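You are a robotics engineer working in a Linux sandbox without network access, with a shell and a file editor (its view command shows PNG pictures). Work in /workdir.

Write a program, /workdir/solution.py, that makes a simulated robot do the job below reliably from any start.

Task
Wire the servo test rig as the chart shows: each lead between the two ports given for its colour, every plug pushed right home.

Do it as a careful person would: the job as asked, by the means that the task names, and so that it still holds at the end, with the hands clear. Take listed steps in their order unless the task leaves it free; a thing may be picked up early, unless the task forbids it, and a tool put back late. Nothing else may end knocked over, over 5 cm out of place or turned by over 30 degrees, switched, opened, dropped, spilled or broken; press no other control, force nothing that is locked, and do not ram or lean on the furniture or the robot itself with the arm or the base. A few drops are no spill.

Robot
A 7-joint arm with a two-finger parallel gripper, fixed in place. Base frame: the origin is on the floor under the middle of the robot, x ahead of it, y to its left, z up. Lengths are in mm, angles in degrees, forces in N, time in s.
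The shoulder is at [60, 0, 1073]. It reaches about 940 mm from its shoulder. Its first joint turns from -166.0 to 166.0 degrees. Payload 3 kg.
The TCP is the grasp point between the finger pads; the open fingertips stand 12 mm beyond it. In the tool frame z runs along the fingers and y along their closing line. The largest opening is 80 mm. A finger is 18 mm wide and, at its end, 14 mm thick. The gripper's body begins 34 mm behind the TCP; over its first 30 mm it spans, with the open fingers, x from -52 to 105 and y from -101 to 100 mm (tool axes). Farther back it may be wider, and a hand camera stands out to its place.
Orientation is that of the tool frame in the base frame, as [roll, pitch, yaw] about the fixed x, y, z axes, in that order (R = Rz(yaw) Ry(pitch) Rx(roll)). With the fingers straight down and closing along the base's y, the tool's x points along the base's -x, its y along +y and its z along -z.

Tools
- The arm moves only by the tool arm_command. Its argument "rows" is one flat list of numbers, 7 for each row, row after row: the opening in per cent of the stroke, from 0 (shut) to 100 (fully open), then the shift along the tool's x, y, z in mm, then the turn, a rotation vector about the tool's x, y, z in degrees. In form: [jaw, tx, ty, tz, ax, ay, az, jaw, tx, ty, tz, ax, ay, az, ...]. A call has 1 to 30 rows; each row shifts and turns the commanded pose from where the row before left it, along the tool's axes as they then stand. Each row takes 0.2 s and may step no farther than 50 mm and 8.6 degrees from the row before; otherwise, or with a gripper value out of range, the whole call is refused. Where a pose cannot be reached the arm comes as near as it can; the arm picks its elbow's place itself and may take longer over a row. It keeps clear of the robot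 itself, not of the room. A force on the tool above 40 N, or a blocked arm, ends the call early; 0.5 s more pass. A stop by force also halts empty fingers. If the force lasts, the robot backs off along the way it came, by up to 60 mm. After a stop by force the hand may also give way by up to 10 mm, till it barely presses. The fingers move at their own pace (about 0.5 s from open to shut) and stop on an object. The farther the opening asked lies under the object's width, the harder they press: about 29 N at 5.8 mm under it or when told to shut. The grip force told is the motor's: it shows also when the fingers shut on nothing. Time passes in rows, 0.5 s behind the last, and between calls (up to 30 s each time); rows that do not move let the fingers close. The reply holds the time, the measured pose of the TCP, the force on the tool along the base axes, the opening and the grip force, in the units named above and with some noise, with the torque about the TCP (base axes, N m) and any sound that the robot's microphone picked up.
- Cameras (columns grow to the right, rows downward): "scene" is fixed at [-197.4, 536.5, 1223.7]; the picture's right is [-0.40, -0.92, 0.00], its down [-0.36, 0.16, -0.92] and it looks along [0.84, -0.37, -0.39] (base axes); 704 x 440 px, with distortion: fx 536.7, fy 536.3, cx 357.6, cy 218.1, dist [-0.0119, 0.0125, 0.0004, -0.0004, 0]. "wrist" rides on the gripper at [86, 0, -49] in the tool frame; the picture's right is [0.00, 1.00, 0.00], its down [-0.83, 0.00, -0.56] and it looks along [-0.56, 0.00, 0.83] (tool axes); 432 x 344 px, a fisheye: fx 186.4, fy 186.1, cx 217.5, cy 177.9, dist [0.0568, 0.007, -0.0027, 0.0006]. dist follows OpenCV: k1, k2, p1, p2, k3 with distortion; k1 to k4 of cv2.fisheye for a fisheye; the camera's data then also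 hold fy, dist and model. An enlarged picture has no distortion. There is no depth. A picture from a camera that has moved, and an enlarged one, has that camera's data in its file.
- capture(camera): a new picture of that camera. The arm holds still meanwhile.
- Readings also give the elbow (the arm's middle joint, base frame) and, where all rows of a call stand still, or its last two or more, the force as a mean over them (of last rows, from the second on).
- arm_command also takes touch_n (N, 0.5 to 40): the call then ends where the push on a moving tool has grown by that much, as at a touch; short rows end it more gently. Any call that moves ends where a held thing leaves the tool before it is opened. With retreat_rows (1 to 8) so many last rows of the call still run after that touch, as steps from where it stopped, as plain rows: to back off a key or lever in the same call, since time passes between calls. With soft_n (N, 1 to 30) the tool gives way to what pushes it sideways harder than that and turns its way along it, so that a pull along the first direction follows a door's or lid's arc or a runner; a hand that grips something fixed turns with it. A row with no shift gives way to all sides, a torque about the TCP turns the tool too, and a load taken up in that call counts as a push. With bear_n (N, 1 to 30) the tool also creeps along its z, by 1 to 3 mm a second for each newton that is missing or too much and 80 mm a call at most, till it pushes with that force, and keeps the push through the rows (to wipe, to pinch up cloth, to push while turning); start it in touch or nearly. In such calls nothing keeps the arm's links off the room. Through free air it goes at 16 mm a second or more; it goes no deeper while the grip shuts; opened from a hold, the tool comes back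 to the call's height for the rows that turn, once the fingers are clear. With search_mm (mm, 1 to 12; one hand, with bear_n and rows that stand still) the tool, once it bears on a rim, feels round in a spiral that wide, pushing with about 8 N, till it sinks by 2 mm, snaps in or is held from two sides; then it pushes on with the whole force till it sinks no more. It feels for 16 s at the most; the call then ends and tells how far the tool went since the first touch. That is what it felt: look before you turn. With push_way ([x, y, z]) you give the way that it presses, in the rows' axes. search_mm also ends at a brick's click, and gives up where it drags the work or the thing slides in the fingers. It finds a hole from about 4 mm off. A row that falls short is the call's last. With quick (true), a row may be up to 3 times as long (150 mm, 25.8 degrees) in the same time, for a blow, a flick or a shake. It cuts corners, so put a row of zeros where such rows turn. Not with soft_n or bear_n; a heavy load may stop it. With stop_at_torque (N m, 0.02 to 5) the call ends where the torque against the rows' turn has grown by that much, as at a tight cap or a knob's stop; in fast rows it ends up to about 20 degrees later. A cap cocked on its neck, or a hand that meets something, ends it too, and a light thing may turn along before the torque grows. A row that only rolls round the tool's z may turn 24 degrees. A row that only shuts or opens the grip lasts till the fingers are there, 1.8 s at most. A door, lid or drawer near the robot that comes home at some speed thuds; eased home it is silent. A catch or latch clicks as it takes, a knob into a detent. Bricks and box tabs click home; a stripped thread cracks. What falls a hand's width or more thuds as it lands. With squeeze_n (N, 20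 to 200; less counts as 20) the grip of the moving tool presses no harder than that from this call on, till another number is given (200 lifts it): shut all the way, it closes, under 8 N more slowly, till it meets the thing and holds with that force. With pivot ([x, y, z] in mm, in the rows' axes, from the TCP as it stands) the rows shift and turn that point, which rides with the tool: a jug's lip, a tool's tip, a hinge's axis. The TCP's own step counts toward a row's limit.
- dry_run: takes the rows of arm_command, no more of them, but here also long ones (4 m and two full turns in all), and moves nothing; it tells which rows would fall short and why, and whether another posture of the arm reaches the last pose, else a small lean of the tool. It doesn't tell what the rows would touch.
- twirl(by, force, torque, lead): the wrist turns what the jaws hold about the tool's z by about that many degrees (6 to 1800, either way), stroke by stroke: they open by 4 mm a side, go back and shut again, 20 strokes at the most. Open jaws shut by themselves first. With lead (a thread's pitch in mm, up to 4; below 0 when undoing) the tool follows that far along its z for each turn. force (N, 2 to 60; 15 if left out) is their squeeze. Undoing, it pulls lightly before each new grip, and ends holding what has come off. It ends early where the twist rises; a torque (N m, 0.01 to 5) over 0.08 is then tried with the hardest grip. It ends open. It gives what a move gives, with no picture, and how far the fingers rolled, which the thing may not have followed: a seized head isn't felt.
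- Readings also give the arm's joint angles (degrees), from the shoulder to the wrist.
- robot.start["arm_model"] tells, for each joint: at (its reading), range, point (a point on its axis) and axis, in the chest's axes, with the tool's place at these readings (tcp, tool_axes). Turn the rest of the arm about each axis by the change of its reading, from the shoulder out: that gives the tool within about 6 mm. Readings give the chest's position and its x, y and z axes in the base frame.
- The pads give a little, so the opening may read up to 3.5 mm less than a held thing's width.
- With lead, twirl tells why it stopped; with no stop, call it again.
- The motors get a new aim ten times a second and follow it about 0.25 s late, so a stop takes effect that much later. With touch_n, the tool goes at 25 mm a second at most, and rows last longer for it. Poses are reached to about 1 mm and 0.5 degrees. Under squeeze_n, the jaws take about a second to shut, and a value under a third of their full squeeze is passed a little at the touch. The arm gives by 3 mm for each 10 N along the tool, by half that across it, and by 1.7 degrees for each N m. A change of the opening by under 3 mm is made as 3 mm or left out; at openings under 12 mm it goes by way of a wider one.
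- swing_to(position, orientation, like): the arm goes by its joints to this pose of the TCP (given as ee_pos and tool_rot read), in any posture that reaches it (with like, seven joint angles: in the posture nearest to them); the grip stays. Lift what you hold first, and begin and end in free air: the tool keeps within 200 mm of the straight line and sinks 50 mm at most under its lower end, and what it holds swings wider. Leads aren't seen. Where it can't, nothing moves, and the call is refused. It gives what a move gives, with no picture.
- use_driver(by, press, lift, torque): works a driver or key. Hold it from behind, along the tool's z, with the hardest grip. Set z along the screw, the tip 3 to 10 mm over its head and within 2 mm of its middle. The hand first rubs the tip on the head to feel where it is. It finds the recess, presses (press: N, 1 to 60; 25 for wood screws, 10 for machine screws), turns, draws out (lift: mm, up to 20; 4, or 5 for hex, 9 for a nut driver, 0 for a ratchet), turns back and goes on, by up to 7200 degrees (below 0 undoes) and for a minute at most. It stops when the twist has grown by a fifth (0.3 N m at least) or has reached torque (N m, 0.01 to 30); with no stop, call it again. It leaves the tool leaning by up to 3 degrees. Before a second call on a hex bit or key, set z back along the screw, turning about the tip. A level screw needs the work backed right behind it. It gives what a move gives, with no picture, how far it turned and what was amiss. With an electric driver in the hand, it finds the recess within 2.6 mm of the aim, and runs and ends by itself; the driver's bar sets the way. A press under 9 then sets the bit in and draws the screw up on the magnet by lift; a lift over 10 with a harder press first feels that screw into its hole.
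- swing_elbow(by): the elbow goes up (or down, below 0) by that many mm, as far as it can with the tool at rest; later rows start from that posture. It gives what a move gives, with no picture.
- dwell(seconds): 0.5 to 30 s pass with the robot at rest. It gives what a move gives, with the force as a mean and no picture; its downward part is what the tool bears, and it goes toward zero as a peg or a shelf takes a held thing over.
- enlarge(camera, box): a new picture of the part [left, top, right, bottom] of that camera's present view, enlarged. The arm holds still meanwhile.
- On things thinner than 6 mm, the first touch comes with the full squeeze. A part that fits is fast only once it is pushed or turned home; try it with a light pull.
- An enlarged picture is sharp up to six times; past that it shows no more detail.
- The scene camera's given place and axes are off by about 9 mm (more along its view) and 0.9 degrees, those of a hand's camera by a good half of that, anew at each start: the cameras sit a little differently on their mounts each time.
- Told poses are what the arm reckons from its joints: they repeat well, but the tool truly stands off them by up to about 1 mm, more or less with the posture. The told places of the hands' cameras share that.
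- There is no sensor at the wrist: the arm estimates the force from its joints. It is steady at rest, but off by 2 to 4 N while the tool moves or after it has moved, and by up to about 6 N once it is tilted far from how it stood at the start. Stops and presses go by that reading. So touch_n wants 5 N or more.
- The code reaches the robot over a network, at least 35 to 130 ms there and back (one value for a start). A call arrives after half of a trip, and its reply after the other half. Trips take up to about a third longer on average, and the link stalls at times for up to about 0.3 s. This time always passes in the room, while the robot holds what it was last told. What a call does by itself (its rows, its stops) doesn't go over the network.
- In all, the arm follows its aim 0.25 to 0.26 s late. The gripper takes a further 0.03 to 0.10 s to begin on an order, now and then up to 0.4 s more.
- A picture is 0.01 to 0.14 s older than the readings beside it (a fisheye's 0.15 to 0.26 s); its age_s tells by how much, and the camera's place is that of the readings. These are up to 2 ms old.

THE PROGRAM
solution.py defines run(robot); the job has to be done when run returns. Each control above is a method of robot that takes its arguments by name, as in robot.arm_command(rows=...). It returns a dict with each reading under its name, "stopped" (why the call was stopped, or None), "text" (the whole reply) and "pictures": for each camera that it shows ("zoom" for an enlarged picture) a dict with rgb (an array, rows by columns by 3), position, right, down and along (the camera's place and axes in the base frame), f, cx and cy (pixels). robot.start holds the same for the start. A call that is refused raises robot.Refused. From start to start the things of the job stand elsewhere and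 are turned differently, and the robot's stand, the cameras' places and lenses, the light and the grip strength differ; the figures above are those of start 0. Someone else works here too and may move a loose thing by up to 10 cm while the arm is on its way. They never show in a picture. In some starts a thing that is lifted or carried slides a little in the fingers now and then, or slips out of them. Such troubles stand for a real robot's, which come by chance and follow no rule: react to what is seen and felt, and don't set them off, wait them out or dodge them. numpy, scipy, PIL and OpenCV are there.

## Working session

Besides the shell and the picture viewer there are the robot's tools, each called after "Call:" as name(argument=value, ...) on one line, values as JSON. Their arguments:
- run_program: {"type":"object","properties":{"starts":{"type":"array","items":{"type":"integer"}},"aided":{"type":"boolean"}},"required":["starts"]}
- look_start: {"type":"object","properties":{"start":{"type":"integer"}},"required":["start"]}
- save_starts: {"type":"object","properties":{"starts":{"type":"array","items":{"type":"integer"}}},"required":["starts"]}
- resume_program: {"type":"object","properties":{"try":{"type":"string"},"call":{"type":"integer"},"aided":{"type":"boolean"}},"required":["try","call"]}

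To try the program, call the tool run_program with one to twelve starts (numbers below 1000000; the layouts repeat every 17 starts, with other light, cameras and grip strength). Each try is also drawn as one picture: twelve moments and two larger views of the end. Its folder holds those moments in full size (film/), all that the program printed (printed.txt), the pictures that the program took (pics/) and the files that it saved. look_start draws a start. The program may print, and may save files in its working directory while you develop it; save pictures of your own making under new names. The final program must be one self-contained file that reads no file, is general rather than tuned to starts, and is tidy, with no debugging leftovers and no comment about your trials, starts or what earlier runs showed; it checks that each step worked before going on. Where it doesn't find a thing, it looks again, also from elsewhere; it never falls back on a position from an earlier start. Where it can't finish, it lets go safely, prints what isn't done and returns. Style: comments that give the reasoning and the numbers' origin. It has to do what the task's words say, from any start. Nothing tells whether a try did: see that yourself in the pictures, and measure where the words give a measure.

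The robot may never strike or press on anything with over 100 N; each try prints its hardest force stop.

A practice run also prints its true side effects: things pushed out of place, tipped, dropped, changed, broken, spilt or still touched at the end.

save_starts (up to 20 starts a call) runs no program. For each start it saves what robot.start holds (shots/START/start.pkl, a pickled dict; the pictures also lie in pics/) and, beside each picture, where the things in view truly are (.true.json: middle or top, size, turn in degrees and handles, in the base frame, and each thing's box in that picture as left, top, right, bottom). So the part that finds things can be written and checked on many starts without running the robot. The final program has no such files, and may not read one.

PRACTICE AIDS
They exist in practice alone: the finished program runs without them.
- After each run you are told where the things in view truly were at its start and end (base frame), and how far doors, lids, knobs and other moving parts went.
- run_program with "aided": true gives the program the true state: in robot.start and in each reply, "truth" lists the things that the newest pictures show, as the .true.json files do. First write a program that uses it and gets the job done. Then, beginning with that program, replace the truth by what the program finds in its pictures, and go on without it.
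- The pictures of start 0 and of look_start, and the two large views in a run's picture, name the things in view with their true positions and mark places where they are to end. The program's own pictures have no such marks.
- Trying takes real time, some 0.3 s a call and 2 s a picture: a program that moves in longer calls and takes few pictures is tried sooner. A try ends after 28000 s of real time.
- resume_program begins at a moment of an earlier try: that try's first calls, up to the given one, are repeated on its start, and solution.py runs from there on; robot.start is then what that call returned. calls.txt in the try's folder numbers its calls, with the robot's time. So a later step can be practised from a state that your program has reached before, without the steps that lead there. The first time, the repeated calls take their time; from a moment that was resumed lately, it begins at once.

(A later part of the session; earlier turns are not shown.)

```bash
cd /workdir && cat src/40_rig.py src/45_chart.py src/50_plug.py src/60_clutter.py
```

```text
# --------------------------------------------------------------------- rig

def rig_from_lids(view, table_z):
    """The rig's frame, roughly, from the blue and the yellow lid side by side.
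    `view` is in the base frame. Gives (seen share of the lids, frame) or None."""
    cell, white = 4.0, view.white()
    grid = level_grid(np.arange(-600, 1200, cell), np.arange(-1200, 1200, cell), table_z + BOX_TOP)
    blue = (colour_masks(view.sample(grid), white)["blue"] & view.shows(grid)).astype(np.uint8)
    # Closing fills the lettering; opening wipes out leads and plugs.
    blue = cv2.morphologyEx(cv2.morphologyEx(blue, cv2.MORPH_CLOSE, disc(9)), cv2.MORPH_OPEN, disc(9))
    labels, count = ndimage.label(blue)
    lids = {colour: level_grid(np.linspace(-46, 46, 7), np.linspace(-half, half, 9) + y, 0).reshape(-1, 3)
            for colour, half, y in (("blue", 98, 0.0), ("yellow", 46, YELLOW_TOP[1] - BLUE_TOP[1]))}
    shifts = level_grid(np.arange(-48, 49, 6), np.arange(-48, 49, 6), 0).reshape(-1, 1, 3)
    found = []
    for patch in (grid[labels == i] for i in range(1, count + 1)):
        if not 6000 < len(patch) * cell ** 2 < 50000:
            continue
        middles = patch.mean(0) + shifts
        # The rig's face is turned toward the robot.
        for yaw in bearing(patch.mean(0)) + np.arange(-60, 61, 2):
            share = np.prod([colour_masks(view.sample(middles + lid @ turn("z", yaw).T), white)[colour].mean(1)
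                             for colour, lid in lids.items()], axis=0)
            origin = middles[share.argmax(), 0] - turn("z", yaw) @ [*BLUE_TOP, BOX_TOP]
            found.append((share.max(), Frame(origin, wrap(yaw))))
    return max((f for f in found if f[0] > 0.15), key=lambda f: f[0], default=None)


def match_socket_row(view):
    """Searches near the view's frame for the row of twelve coloured rings.
    Gives (rings matched, shift, yaw)."""
    cell, white = 1.5, view.white()
    xs, ys = np.arange(-45, 45, cell), np.arange(-375, 375, cell)
    middles = np.flatnonzero(np.abs(ys) < 60)
    beside = int(round(16 / cell))       # the pale panel between two rings
    best = (0.0, np.zeros(3), 0.0)
    for yaw in np.arange(-10, 10.1, 0.5):
        rgb = cv2.blur(view.sample(level_grid(xs, ys, PORT_Z) @ turn("z", yaw).T) / white, (7, 7))
        r, g, b = np.moveaxis(rgb, 2, 0)
        panel = np.minimum(np.roll(b, beside, 1), np.roll(b, -beside, 1)) + 1.0
        contrast = {"red": r - g, "yellow": g - b, "black": panel - rgb.max(2)}
        rings = {c: np.tanh(np.minimum(v, panel - b).clip(0) / panel / 0.25) for c, v in contrast.items()}
        score = sum(rings[c][:, middles + int(round(y / cell))] for c, y in zip(PORT_RINGS, PORT_Y))
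        i, j = np.unravel_index(score.argmax(), score.shape)
        if score[i, j] > best[0]:
            best = (score[i, j], turn("z", yaw) @ [xs[i], ys[middles[j]], 0.0], yaw)
    return best


def ring_middle(view, port, reach):
    """The pixel at the middle of a socket's ring, looked for within `reach` mm
    of where it should be; None unless most of a clean circle is seen."""
    middle = PORTS[port].copy()
    if not view.shows(middle + [[0, 11, 11], [0, -11, 11], [0, 11, -11], [0, -11, -11]]).all():
        return None
    # Red, yellow and black are all dark in the blue channel, and the panel is pale.
    cell = 0.5
    span = np.arange(-reach - 12, reach + 12.01, cell)
    patch = view.sample(middle + level_grid(span, span, 0)[..., [2, 0, 1]])[..., 2]
    span = np.arange(-12, 12.01, cell)
    template = (np.hypot(*np.meshgrid(span, span)) > RING_RADIUS).astype(np.float32)
    _, likeness, _, (j, i) = cv2.minMaxLoc(cv2.matchTemplate(patch.copy(), template, cv2.TM_CCOEFF_NORMED))
    if likeness < 0.6:
        return None
    middle[1:] += np.array([i, j]) * cell - reach
    angles = np.linspace(0, 2 * np.pi, 48, endpoint=False)
    spokes = np.c_[np.zeros(48), np.cos(angles), np.sin(angles)]
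    radii = np.arange(RING_RADIUS - 2.5, RING_RADIUS + 2.5, 0.05)
    profile = view.sample(middle + radii[:, None] * spokes[:, None])[..., 2]
    edge = radii[ndimage.gaussian_filter1d(profile, 8, axis=1, order=1).argmax(1)]
    fit = least_squares(lambda c: c[0] + spokes[:, 1:] @ c[1:] - edge, [RING_RADIUS, 0, 0],
                        loss="cauchy", f_scale=0.15)
    if np.mean(np.abs(fit.fun) < 0.45) < 0.75 or abs(fit.x[0] - RING_RADIUS) > 1.0:
        return None
    return view.project(middle + [0, *fit.x[1:]])


def ring_sightings(view, reach, ports=range(12)):
    seen = [(port, ring_middle(view, port, reach)) for port in ports]
    return [(port, uv) for port, uv in seen if uv is not None]


# Spread of the camera's mounting error after the data sheet (most along its
# view), and of the focal length.
MOUNT_SPREAD = np.array([4.0, 4.0, 8.0, 0.5, 0.5, 0.5, 0.4])


def adjust(sightings, frame, mount, table_z):
    """Fits the rig's frame and the camera's mount to the rings seen in several
    pictures. Gives both and the median miss in pixels."""
    def misses(x):
        moved = frame.moved(x[:3], x[3])
        return np.concatenate([(View(picture, moved, x[4:]).project(PORTS[[p for p, _ in rings]])
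                                - [uv for _, uv in rings]).ravel() for picture, rings in sightings if rings])

    def cost(x):
        return np.r_[misses(x) / 0.5, x[4:] / MOUNT_SPREAD, (frame.origin[2] + x[2] - table_z) / 5.0]

    x = least_squares(cost, np.r_[np.zeros(4), mount], loss="soft_l1", f_scale=2.0).x
    return frame.moved(x[:3], x[3]), x[4:], np.median(np.abs(misses(x)))


OVERVIEW = pose([-150, 0, 240], 0, 5)
# The camera's place, the heading, the tilt and the sockets looked at. The poses
# turn about two axes, which is what tells the camera's shift from the rig's.
CALIBRATION = (([-180, 100, 185], 35, 0, (0, 3)), ([-150, 235, 160], -25, -5, (0, 3)),
               ([-175, 50, 160], 0, 20, (2, 6)), ([-160, -165, 160], 25, 0, (6, 9)),
               ([-180, -115, 180], -35, 5, (8, 11)))


def find_rig(arm):
    """Sets the arm's working frame on the rig, to within a few millimetres."""
    table_z = arm.shoulder_in_base[2] - SHOULDER_HEIGHT
    views = [View(picture, Frame()) for picture in arm.robot.start["pictures"].values()]
    # If the first pictures do not show the rig, the hand looks round from high up.
    for azimuth in (0, 50, -50, 100, -100, None):
        guesses = [g for g in (rig_from_lids(v, table_z) for v in views) if g]
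        for _, frame in sorted(guesses, key=lambda g: -g[0]):
            arm.frame = frame
            arm.go(pose([*OVERVIEW[:2], max(arm.hand[2], OVERVIEW[2])], *OVERVIEW[3:]), OVERVIEW,
                   gap=STROKE, settle=2)
            picture = arm.capture().picture
            closer = rig_from_lids(View(picture, Frame()), table_z)
            frame = closer[1] if closer else frame
            matched, shift, yaw = match_socket_row(View(picture, frame))
            print("match", matched, shift, yaw)  # DEV
            if matched > 6.5:
                arm.frame = frame.moved(shift, yaw)
                return
        if azimuth is not None:
            arm.frame = Frame()
            arm.go(pose(arm.shoulder + 400 * direction(azimuth), azimuth), settle=2)
            views = [arm.capture("wrist"), arm.capture("scene")]
    raise GiveUp("the rig was not found")


def calibrate(arm):
    """Finds how the hand camera sits on its mount, and the rig exactly."""
    table_z, sightings = arm.frame.origin[2], []
    for rise in (0, 20):
        for camera, heading, tilt, ends in CALIBRATION:
            arm.rest_at(arm.viewpoint(np.add(camera, [0, 0, rise]), heading, tilt))
            view = arm.zoom(PORTS[list(ends)] + [[0, 25, 0], [0, -25, 0]])
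            rings = ring_sightings(view, reach=12)
            if len(rings) >= 2:
                sightings.append((view.picture, rings))
                arm.frame, arm.mount, miss = adjust(sightings, arm.frame, arm.mount, table_z)
        print("cal", len(sightings), arm.frame.origin.round(1), round(arm.frame.yaw, 2), arm.mount.round(2), round(miss, 2))  # DEV
        if len(sightings) >= 4 and miss < 1.0:
            return
    raise GiveUp("the sockets could not be measured")


# ------------------------------------------------------------------- chart

# The chart stands behind the rig, leaning back. It draws the sockets as a row of
# dots, slightly reduced, and each lead as a line that leaves its dots downward.
CHART_DOTS = np.c_[np.full(12, 205.0), 0.917 * PORT_Y, np.full(12, 228.0)]
CHART_DOWN = turn("y", 32) @ [0.0, 0.0, -1.0]


def line_colour(view, port):
    """The colour of the 5 mm line under a dot of the chart, or None."""
    cell = 0.5
    strip = (CHART_DOTS[port] + np.arange(18, 29)[:, None, None] * CHART_DOWN
             + np.arange(-14, 14.01, cell)[:, None] * [0, 1, 0])
    if not view.shows(strip).all():
        return None
    across = np.median(view.sample(strip), axis=0, keepdims=True)
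    paper = np.percentile(across, 80, axis=(0, 1))
    for colour, mask in colour_masks(across, paper / paper.mean()).items():
        if mask.sum() * cell >= 3:
            return colour
    shade = (across / paper).mean(2)[0]
    if ndimage.binary_erosion(shade < 0.5, iterations=4).any():
        return "black"
    # White is drawn as two thin outlines.
    return "white" if ndimage.label(shade < 0.82)[1] == 2 else None


def read_chart(arm):
    """For each colour, its two sockets from left to right."""
    for y in (0, 70, -70):
        arm.rest_at(arm.viewpoint([-170, y, 330], 0, 28))
        lines = []
        for ports in (range(6), range(6, 12)):
            view = arm.zoom(CHART_DOTS[[ports[0], ports[-1]]] + 20 * CHART_DOWN + [[0, 35, 0], [0, -35, 0]])
            lines += [line_colour(view, port) for port in ports]
        print("chart", lines)  # DEV
        if all(lines.count(colour) == 2 for colour in COLOURS):
            return {colour: [port for port in range(12) if lines[port] == colour] for colour in COLOURS}
    raise GiveUp("the chart could not be read")


# ------------------------------------------------------------ seeing plugs

# A plug's pose is [x, y, z, heading, pitch, roll]: the middle of its square body
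# and where its pin points. Its shape along that axis was measured in pictures.
BODY = np.array([15.0, 6.0, 6.0])        # half sizes
BODY_ROUNDING = 2.2
PIN_TIP, PIN_RADIUS = 32.0, 2.0
BOOT_END = -25.0
CABLE_RADIUS = 1.8
STIFF_END = -34.0                        # the cable leaves straight up to here


def plug_axes(plugs):
    return turn("ZYX", np.asarray(plugs)[..., 3:] * [1, -1, 1])


def on_axis(plug, along):
    return plug[:3] + np.multiply.outer(along, plug_axes(plug)[:, 0])


def round_radius(x):
    """The radius of the cable, the tapered boot and the pin along the plug."""
    return np.interp(x, [BOOT_END - 0.1, BOOT_END, -BODY[0], BODY[0], PIN_TIP - 4, PIN_TIP],
                     [CABLE_RADIUS, 2.7, 4.0, PIN_RADIUS, PIN_RADIUS, 0.7])


def box_distance(points, half):
    return np.linalg.norm(np.maximum(np.abs(points) - half, 0), axis=-1)


def plug_distance(points):
    """How far points (in the plug's own axes) lie outside the plug."""
    x = points[..., 0]
    aside = np.maximum(np.hypot(points[..., 1], points[..., 2]) - round_radius(x), 0)
    return np.minimum(box_distance(points, BODY - BODY_ROUNDING) - BODY_ROUNDING,
                      np.hypot(aside, x - np.clip(x, STIFF_END, PIN_TIP)))


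def body_edges():
    """Points along the twelve edges inside the body's rounding, with each edge's
    direction and the corner it faces."""
    rows = []
    for axis, count in enumerate((9, 7, 7)):
        along = np.eye(3)[axis]
        for signs in itertools.product((-1, 1), repeat=2):
            corner = np.insert(signs, axis, 0)
            rows += [((corner + t * along) * (BODY - BODY_ROUNDING), along, corner)
                     for t in np.linspace(-1, 1, count)]
    return np.moveaxis(np.array(rows), 1, 0)


EDGE_POINTS, EDGE_ALONG, EDGE_CORNER = body_edges()
ROUND_STATIONS = np.array([-16.0, -18.0, -20.0, -22.0, -24.0, -26.0, -29.0, -32.0])


def outline(eye, top_only=False):
    """The plug's outline as seen from `eye`: points and outward normals, in the
    plug's axes. The pin is left out, because it mirrors what is around it.
    With `top_only`, the body counts by its upper face alone."""
    normals = unit(np.cross(EDGE_ALONG, eye - EDGE_POINTS))
    normals *= np.sign((normals * EDGE_CORNER * [1, 1, not top_only]).sum(1, keepdims=True))
    rim = EDGE_CORNER[:, 2] > 0 if top_only else (normals * EDGE_CORNER).min(1) >= 0
    side = unit(np.cross([1.0, 0, 0], eye))
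    sides = np.repeat([side, -side], len(ROUND_STATIONS), axis=0)
    x = np.tile(ROUND_STATIONS, 2)[:, None]
    points = np.r_[(EDGE_POINTS + BODY_ROUNDING * normals)[rim], x * [1, 0, 0] + round_radius(x) * sides]
    normals = np.r_[normals[rim], sides]
    beside = points + 0.6 * normals
    rays = beside[:, None] + np.arange(-36, 37, 2.0)[:, None] * unit(beside - eye)[:, None]
    free = (plug_distance(rays).min(1) > 0.1) | (top_only & (np.arange(len(points)) < rim.sum()))
    return points[free], normals[free]


def plastic_image(view, colour):
    """A picture that is high on one kind of plastic, scaled so that a step of 1
    is a weak but clear edge."""
    rgb = (view.rgb / view.white()).astype(np.float32)
    if colour == "white":
        # From above, white plastic is 15 to 30 per cent brighter than the table
        # round it. Blue is the channel that saturates last in the sun.
        blue = view.rgb[..., 2]
        shrink = min(0.3 * view.place[2] / view.focal[0], 1.0)       # to some 3 mm a pixel
        table = cv2.medianBlur(cv2.resize(blue, None, fx=shrink, fy=shrink, interpolation=cv2.INTER_AREA), 21)
        rise = np.log((blue + 12.0) / (cv2.resize(table, blue.shape[::-1]) + 12.0)) / 0.04
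        return np.where(rise > 0, rise, 0.4 * np.tanh(rise))
    if colour == "black":
        return -np.log(rgb.max(2) + 1.5 * np.ptp(rgb, axis=2) + 40) / 0.13
    hue = cv2.cvtColor(cv2.GaussianBlur(rgb, (0, 0), 0.8) / 255, cv2.COLOR_RGB2HSV)[..., 0]
    middle, spread, _ = HUES[colour]
    gate = np.clip(2.5 - 1.5 * np.abs(wrap(hue - middle)) / spread, 0, 1)
    return gate * np.ptp(rgb, axis=2) / (cv2.blur(rgb.max(2), (61, 61)) + 10) / 0.09


class Evidence:
    """What one picture says about plugs of one colour."""

    def __init__(self, view, colour, hides=None):
        self.view, self.colour = view, colour
        self.image = plastic_image(view, colour).astype(np.float32)
        self.hides = hides               # tells which points the fingers cover
        self.blurred = {}

    def read(self, image, points):
        uv = np.clip(self.view.project(points), -10, 1e4).astype(np.float32)
        return cv2.remap(image, uv[..., 0], uv[..., 1], cv2.INTER_LINEAR, borderMode=cv2.BORDER_REPLICATE)

    def score(self, plugs, width):
        """For each of several like poses, how well (0 to 1) its outline lies on
        edges `width` mm wide with the plastic inside."""
        axes = plug_axes(plugs)
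        eye = (self.view.place - plugs[0, :3]) @ axes[0]
        points, normals = outline(eye, top_only=self.colour == "white" and not self.hides)
        if self.hides:
            seen = ~self.hides(plugs[0, :3] + points @ axes[0].T)
            points, normals = points[seen], normals[seen]
        if len(points) < 6:
            return np.zeros(len(plugs))
        scale = self.view.focal[0] / np.linalg.norm(eye)
        pixels = max(round(2 * width * scale), 2) / 2
        if pixels not in self.blurred:
            self.blurred[pixels] = cv2.GaussianBlur(self.image, (0, 0), 0.7 * pixels)
        step = normals * pixels / scale
        inside, outside = (self.read(self.blurred[pixels], plugs[:, None, :3] + p @ axes.transpose(0, 2, 1))
                           for p in (points - step, points + step))
        rise = inside - outside
        if self.hides and self.colour in ("black", "white"):
            # Between the fingers, what lies behind may be lighter or darker.
            rise = np.maximum(rise, -0.5 * rise)
        return np.maximum(rise / (np.abs(rise) + 1), -0.2).mean(1)


def fit_plug(evidence, plug, spread, widths, doubt):
    """Refines a pose by the cross-entropy method, from wide edges to sharp ones.
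    `spread` holds the ways it may vary, one to a row; `doubt` prices odd poses."""
    random = np.random.default_rng(0)
    mean, cov = np.zeros(len(spread)), np.eye(len(spread))
    for width in widths:
        tries = mean + random.standard_normal((40 * len(spread), len(spread))) @ np.linalg.cholesky(cov).T
        tries[0] = mean
        plugs = plug + tries @ spread
        merit = np.mean([e.score(plugs, width) for e in evidence], axis=0) - doubt(plugs)
        best = tries[np.argsort(-merit)[:len(tries) // 8]]
        cov = 0.25 * cov + 0.75 * (best - mean).T @ (best - mean) / len(best)
        mean = best.mean(0)
    plug = plug + mean @ spread
    return plug, float(np.mean([e.score(plug[None], widths[-1]) for e in evidence]) - doubt(plug[None])[0])


def lying_doubt(plugs):
    """A loose plug mostly lies flat, and never in the table."""
    lowest = plugs[:, 2] - np.abs(plug_axes(plugs)[:, 2]) @ BODY
    return (0.03 * np.maximum(-1.5 - lowest, 0) + 0.008 * np.log1p((plugs[:, 4:] / 5) ** 2).sum(1)
            + 0.004 * np.log1p((lowest / 3) ** 2))


def off_rig(points, margin):
    return (points[..., 0] < -margin) | (np.abs(points[..., 1]) > RIG_HALF_LENGTH + margin)


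def thick_spots(evidence, xs, ys, heights, most):
    """Places where all pictures show a patch of the plastic as thick as a plug's body."""
    layers = []
    for z in heights:
        grid, maps = level_grid(xs, ys, z), []
        for e in evidence:
            flat = cv2.GaussianBlur(e.read(e.image, grid), (0, 0), 0.7)
            # A disc of 8 fits into the body but not the cable; one of 29 not even into two bodies.
            thick = cv2.morphologyEx(flat, cv2.MORPH_OPEN, disc(8))
            ground = cv2.morphologyEx(thick, cv2.MORPH_OPEN, disc(29))
            maps.append((thick - ground) * e.view.shows(grid, 3))
        layers.append(cv2.GaussianBlur(np.min(maps, axis=0) * off_rig(grid, 4.0), (0, 0), 5.0))
    strength, level = np.max(layers, axis=0), np.argmax(layers, axis=0)
    peaks = np.argwhere((strength == ndimage.maximum_filter(strength, 13)) & (strength > 0.15))
    peaks = sorted(peaks, key=lambda p: -strength[tuple(p)])[:most]
    return [np.array([xs[i], ys[j], heights[level[i, j]]]) for i, j in peaks]


def plugs_at(evidence, spot):
    """The few best plug poses round a spot, with their scores."""
    stereo = len(evidence) > 1
    shifts = np.array(sorted(itertools.product(np.arange(-15, 16, 2.5), np.arange(-14, 15, 2.0), [0]),
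                             key=np.linalg.norm))
    rough = []
    for heading in range(-180, 180, 12):
        plugs = np.c_[spot + shifts @ turn("z", heading).T, np.tile([heading, 0, 0], (len(shifts), 1))]
        merit = np.mean([e.score(plugs, 1.6) for e in evidence], axis=0)
        # Two plugs side by side make one spot, so each side of it gets its say.
        for side in (shifts[:, 1] >= 0, shifts[:, 1] < 0):
            rough.append((plugs[side][merit[side].argmax()], merit[side].max()))
    rough.sort(key=lambda r: -r[1])
    starts = [r for r in rough[:3] if r[1] > 0.8 * rough[0][1]] + distinct(rough[:20])[1:2]
    spread = np.diag([2.0, 2.0, 3.0, 6.0, 7.0, 10.0])[slice(6) if stereo else [0, 1, 3]]
    widths = (1.6, 1.6, 1.6, 1.0, 1.0, 0.7, 0.7, 0.5, 0.5) if stereo else (1.6, 1.6, 1.0, 1.0)
    return [fit_plug(evidence, plug, spread, widths, lying_doubt) for plug, merit in starts if merit > 0.25]


def colour_of(view, plug):
    """The colour of the plastic where the plug's body should be."""
    inner = level_grid(np.linspace(-11, 11, 9), [-3, 0, 3], 0) @ plug_axes(plug).T + plug[:3]
    rgb, white = np.median(view.sample(inner), axis=(0, 1), keepdims=True), view.white()
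    for name, mask in colour_masks(rgb, white).items():
        if mask.all():
            return name
    around = view.sample(level_grid(np.arange(-40, 41, 5), np.arange(-40, 41, 5), 0) + plug[:3])
    return "black" if rgb.mean() < 0.6 * np.median(around.mean(2)) else "white"


def find_plugs(views, colour, xs, ys, heights=(BODY[2],), most=8):
    """Loose plugs of one colour in a part of the table: (pose, score), best first."""
    evidence = [Evidence(view, colour) for view in views]
    fits = [fit for spot in thick_spots(evidence, xs, ys, heights, most) for fit in plugs_at(evidence, spot)]
    return distinct([(plug, score) for plug, score in fits
                     if off_rig(on_axis(plug, [BOOT_END, PIN_TIP]), -6.0).all()
                     and any(colour_of(view, plug) == colour for view in views)])


def distinct(fits):
    """Drops each fit that overlaps a better one."""
    kept, along = [], np.linspace(-12, 12, 7)
    for plug, score in sorted(fits, key=lambda f: -f[1]):
        if all(np.linalg.norm(on_axis(plug, along)[:, None] - on_axis(other, along), axis=2).min() > 9
               for other, _ in kept):
            kept.append((plug, score))
    return kept


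# ----------------------------------------------------------- seeing cables

def cable_mask(view, colour, scale):
    """Where a picture with `scale` pixels to the mm shows plastic as thin as a cable."""
    image = cv2.resize(plastic_image(view, colour).astype(np.float32), None, fx=0.5, fy=0.5,
                       interpolation=cv2.INTER_AREA)
    thin = cv2.morphologyEx(cv2.GaussianBlur(image, (0, 0), 0.7), cv2.MORPH_TOPHAT, disc(4.5 * scale))
    rgb = cv2.resize(view.rgb, thin.shape[::-1], interpolation=cv2.INTER_AREA) / view.white()
    grey = np.ptp(rgb, axis=2) < 0.25 * rgb.max(2) + 8
    mask = ((thin > (2.5 if colour == "black" else 1.3)) & (grey | (colour in HUES))).astype(np.float32)
    # The blur allows for pictures that disagree by a millimetre.
    return cv2.GaussianBlur(cv2.resize(mask, view.rgb.shape[1::-1]), (0, 0), 1.2 * scale)


def behind_plug(view, plug, points):
    """Which points lie in line with the plug, as the camera sees them."""
    local, eye = (points - plug[:3]) @ plug_axes(plug), (view.place - plug[:3]) @ plug_axes(plug)
    rays = unit(local - eye)
    depths = np.linalg.norm(eye) + np.arange(-36, 37, 2.0)
    return plug_distance(eye + depths[:, None, None] * rays).min(0) < 2.0


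def cables_near(views, middle, plugs):
    """Points on the middle lines of the cables round a place, by colour: those
    where all pictures show a cable of that colour. `plugs` holds the known
    (colour, pose) pairs, whose own plastic is left out."""
    span, heights = np.arange(-48, 48.1, 1.5), np.arange(0.3, 66, 1.5)
    grid = np.stack([level_grid(middle[0] + span, middle[1] + span, z) for z in heights])
    pixels = [np.clip(view.project(grid), -10, 1e4).astype(np.float32).reshape(-1, len(span), 2) for view in views]
    found = {}
    for colour in COLOURS:
        votes = np.array([cv2.remap(cable_mask(view, colour, view.focal[0] / np.linalg.norm(view.place - middle)),
                                    uv, None, cv2.INTER_LINEAR).reshape(grid.shape[:3])
                          for view, uv in zip(views, pixels)])
        # The lines of sight cross at a slant, so a cable is smeared up and down.
        agreed = votes.prod(0)
        crest = agreed >= 0.93 * ndimage.maximum_filter(agreed, (13, 3, 3))
        points = grid[crest & (votes.min(0) > 0.4) & (grid[..., 0] < -8)]
        for plug_colour, plug in plugs:
            points = points[plug_distance((points - plug[:3]) @ plug_axes(plug)) > 0.8]
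            if plug_colour == colour:
                points = points[sum(behind_plug(view, plug, points) for view in views) < 2]
        # A cable goes on; a few points by themselves are a chance match.
        points = points[(np.linalg.norm(points[:, None] - points, axis=2) < 9).sum(1) > 3]
        found[colour] = points
    return found
```

```bash
cd /workdir && sh mk.sh; cat dev/rec.py dev/lib.py dev/brief.py dev/stops.py dev/calls.py dev/ssur.py dev/sins.py dev/sheld.py
```

```text
class _Rec:
    def __init__(s, robot):
        s._r = robot; s.start = robot.start; s.Refused = robot.Refused; s.log = [("start", {}, robot.start)]
    def __getattr__(s, name):
        f = getattr(s._r, name)
        def call(**kw):
            r = f(**kw); s.log.append((name, kw, r)); return r
        return call
_run = run
_print = print
def run(robot):
    import pickle, time, zlib
    global print, note
    rec = _Rec(robot); t = time.time()
    def print(*a):
        ts = [r["time_s"] for _, _, r in rec.log if "time_s" in r][-1]
        _print("[%d %.0fs]" % (len(rec.log) - 1, ts), *a)
    notes = []
    def note(kind, **kw): notes.append((len(rec.log) - 1, kind, pickle.loads(pickle.dumps(kw))))
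    np.set_printoptions(precision=1, suppress=True, linewidth=200)
    try:
        _run(rec)
    except Exception:
        import traceback; _print(traceback.format_exc())
    finally:
        pickle.dump(notes, open("notes.pkl", "wb"))
        pickle.dump(rec.log, open("log.pkl", "wb"))
        _print("real %.0f s, cpu %.0f s, pictures %d" % (time.time() - t, time.process_time(), sum(len(r["pictures"]) for _, _, r in rec.log)))
        _print("." * 1900)
import glob,pickle,time,sys,os
sys.path.insert(0,'/workdir/dev'); from mont import mont
for _f in sorted(glob.glob('/workdir/src/*.py')): exec(compile(open(_f).read(),_f,'exec'))
np.set_printoptions(precision=1,suppress=True,linewidth=170)
def load(d):
    log=pickle.load(open(d+'/log.pkl','rb')); o,y,m=pickle.load(open(d+'/cal.pkl','rb')); fr=Frame(o,y); out=[]
    for i,(n,kw,r) in enumerate(log):
        if n in('enlarge','capture'):
            v=View(list(r['pictures'].values())[0],fr,m if kw['camera']=='wrist' else NO_MOUNT_ERROR); v.i=i; v.cam=kw['camera']
            v.truth=[(t['name'].split()[0],fr.inward(t['centre']),wrap(t['yaw']+90-fr.yaw),t['tilt']) for t in r.get('truth',[]) if 'plug' in t['name']]
            v.state=st; out.append(v)
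        elif 'ee_pos' in r: st=r
    return fr,m,out
def note(*a,**k): pass
class Run:
    def __init__(s,d):
        d=d if d.startswith('/') else '/workdir/runs/'+d
        s.d=d; s.name=d.split('/')[-1].replace('_start','/'); s.log=pickle.load(open(d+'/log.pkl','rb')); s.notes=pickle.load(open(d+'/notes.pkl','rb'))
        c=[k for i,n,k in s.notes if n=='cal'][0]; s.frame=Frame(c['origin'],c['yaw']); s.mount=c['mount']
    def view(s,i):
        n,kw,r=s.log[i]; fr=s.frame
        v=View(list(r['pictures'].values())[0],fr,s.mount if kw['camera']=='wrist' else NO_MOUNT_ERROR)
        v.truth=[(t['name'].split()[0],fr.inward(t['centre'])-3.5*direction(t['yaw']+90-fr.yaw),wrap(t['yaw']+90-fr.yaw),t['tilt']) for t in r.get('truth',[]) if 'plug' in t['name']]
        return v
    def views_before(s,i,n):
        return [s.view(j) for j in [j for j in range(i+1) if s.log[j][0]=='enlarge'][-n:]]
    def of(s,kind): return [(i,k) for i,n,k in s.notes if n==kind]
    def arm(s):
        class R: start=s.log[0][2]
        a=Arm(R); a.frame=s.frame; a.mount=s.mount; return a
def runs(pat): return (Run(d) for p in pat.split(',') for d in sorted(glob.glob('/workdir/runs/'+p+('' if 'start' in p else '_*'))) if os.path.exists(d+'/notes.pkl'))
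def draw(v,p,top=False,im=None,col=(255,0,255)):
    if im is None: im=np.ascontiguousarray(v.rgb[...,::-1])
    ax=plug_axes(p)
    pts,_=outline((v.place-p[:3])@ax,top)
    for u in v.project(np.r_[p[:3]+pts@ax.T,on_axis(p,[PIN_TIP])]): cv2.circle(im,tuple(np.round(u).astype(int).tolist()),1,col,-1)
    return im
def half(im,f=.5): return cv2.resize(im,None,fx=f,fy=f,interpolation=cv2.INTER_AREA)
import sys,re,glob
# one line per attempt
for p in sys.argv[1].split(','):
  for d in sorted(glob.glob('/workdir/runs/'+p+('' if 'start' in p else '_*'))):
    print('##',d.split('/')[-1]); line=''
    for l in open(d+'/printed.txt'):
        m=re.match(r'\[(\d+) (\d+)s\] (\S+) ?(.*)',l)
        if not m:
            if not l.startswith('...'): line+='\n'+l.rstrip()[:200]
            continue
        i,t,k,rest=m.groups(); rest=re.sub(r'\s+',' ',rest).replace('[ ','[').replace(' ]',']')
        rest=re.sub(r'stopped in row \d+: the force on the tool changed.*','TOUCH',rest); rest=re.sub(r'stopped in row \d+: it sank.*','',rest)
        rest=re.sub(r'stopped in row \d+: the force on the tool passed its limit at (\d+).*',r'LIMIT\1',rest).replace(' None','')
        if k=='=====': print(line); line=i+' '+rest
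        elif k in('match','cal','chart','survey','close','aligned','ring'): pass
        elif k=='grasp': line+=' |%s '%i+rest.replace(' [0. 0. 0.]','').replace(' True','').replace('floor ','f').replace('gap ','g').replace('cost ','c')
        elif k=='down': line+=(' |down '+rest if 'TOUCH' in rest or 'LIMIT' in rest else '')
        elif k=='shut': line+=' |'+rest.split()[0]
        elif k=='lifted': line+=('' if rest.startswith('True 11') else ' |lift '+rest)
        elif k=='entered': line+=' |e'+rest.split()[0]
        elif k=='search': line+=' |s'+re.search(r'\[.*?\]',rest).group()+('' if 'snap' in rest else ' NOSNAP')
        elif k=='seated?': line+=' |out %s %s'%(re.search(r'\[(\S+)',rest).group(1),rest.split()[-1])
        else: line+=' |'+k+' '+rest
    print(line)
import sys; sys.path.insert(0,'/workdir/dev')
from lib import *
for r in runs(sys.argv[1]):
    for i,(n,kw,x) in enumerate(r.log):
        if 'limit' in str(x.get('stopped')) or 'block' in str(x.get('stopped')) or (x.get('heard') and x['heard']!='snap'): print(r.name,i,r.frame.inward(x['ee_pos']),x['opening'],{k:v for k,v in kw.items() if k not in('rows','push_way')},str(x['stopped'])[:80],x.get('heard'))
    E=[]
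    for i,k in r.of('held'):
        v=r.view(i); T=[t for t in v.truth if t[0]==k['colour']]; p=k['expected']
        if T: t=min(T,key=lambda t:np.linalg.norm(t[1]-p[:3])); E.append('%d:%s%s'%(i,(t[1]-p[:3]).round().astype(int).tolist(),t[3]-90))
    print(r.name,' '.join(E).replace(', ',','))
import sys,pickle,numpy as np
np.set_printoptions(precision=1,suppress=True,linewidth=200)
log=pickle.load(open('/workdir/runs/'+sys.argv[1]+'/log.pkl','rb'))
for i in range(int(sys.argv[2]),int(sys.argv[3])+1):
    n,kw,r=log[i]
    if n!='arm_command': print(i,n,kw); continue
    rows=np.reshape(kw['rows'],(-1,7))
    print(i,r['time_s'],len(rows),rows[:,1:].sum(0),{k:v for k,v in kw.items() if k not in('rows','push_way')},r['ee_pos'],r['tool_rot'],r['force'],r['opening'],[k+':'+str(r[k])[:150] for k in r if k not in('time_s','ee_pos','tool_rot','force','torque','opening','finger_force','joint angles','elbow','chest position','chest axes','text','pictures','truth','stopped','mean force')], *([r['joint angles']] if len(sys.argv)>4 else []))
import sys; sys.path.insert(0,'/workdir/dev')
from lib import *
r=Run(sys.argv[1]); a,b=(int(x) for x in sys.argv[2:4]) if len(sys.argv)>2 else (0,9999)
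ims=[];lab=[]
for i,(n,kw,_) in enumerate(r.log):
    if n=='enlarge' and a<=i<=b and i>15:
        v=r.view(i)
        if v.place[2]>280: ims.append(half(v.rgb[::-1,::-1,::-1],.5)); lab.append(i)
mont(ims,'/workdir/v/a.png',6,lab)
import sys; sys.path.insert(0,'/workdir/dev')
from lib import *
ims=[];lab=[]
for arg in sys.argv[1:]:
  d,ids=arg.split(':'); r=Run(d)
  for want in map(int,ids.split(',')):
    i,k=min(r.of('inspect'),key=lambda x:abs(x[0]-want))
    cb=dict(k['cables'],own=k['own']); print(d,i,k['colour'],k['plug'],[(c,p) for c,p in k['others']],{c:len(p) for c,p in cb.items() if len(p)})
    for v in r.views_before(i,3):
        im=draw(v,k['plug'])
        for c,p in k['others']: draw(v,p,im=im,col=(255,255,0))
        P=np.concatenate(list(cb.values()))
        for u,z in zip(v.project(P),P[:,2]):
            cv2.circle(im,tuple(np.round(u).astype(int).tolist()),1,(255,255,0) if z<5.5 else (0,255,0) if z<10 else (0,128,255) if z<25 else (255,0,128),-1)
        g=k['grasp']
        if g:
            for s in(1,-1):
                q=np.array([[-9,s*g['gap']/2,12],[9,s*g['gap']/2,12],[9,s*(g['gap']/2+14),12],[-9,s*(g['gap']/2+14),12]])@tool_axes(g['hand']).T+g['hand'][:3]
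                cv2.polylines(im,[np.round(v.project(q)).astype(np.int32)],True,(255,0,0),1)
            cv2.line(im,*[tuple(u) for u in np.round(v.project([g['contact'],g['contact']+g['sweep']])).astype(int).tolist()],(255,0,0),2)
        ims.append(half(np.ascontiguousarray(im[::-1,::-1][40:-40,40:-40]),.75)); lab.append('%s %d'%(r.name,i))
mont(ims,'/workdir/v/a.png',6,lab)
import sys; sys.path.insert(0,'/workdir/dev')
from lib import *
ims=[];lab=[]
for r in runs(sys.argv[1]):
    for i,k in r.of('held'):
        v=r.view(i); p=k['plug']; T=[t for t in v.truth if t[0]==k['colour']]
        t=min(T,key=lambda t:np.linalg.norm(t[1]-p[:3])) if T else None
        if abs(p[4]-k['expected'][4])<5 and abs(p[0]-k['expected'][0])<5: continue
        print(r.name,i,k['colour'],'%.2f'%k['score'],'pitch fit %.0f exp %.0f'%(p[4],k['expected'][4]), *(('true',t[3]-90,'fit-true',p[:3]-t[1],'exp-true',k.get('expected',p)[:3]-t[1],t[2].round()) if t else ()))
        ims.append(half(draw(v,p),.6)); lab.append(r.name+' %d'%i)
mont(ims[:20],'/workdir/v/a.png',5,lab)
```

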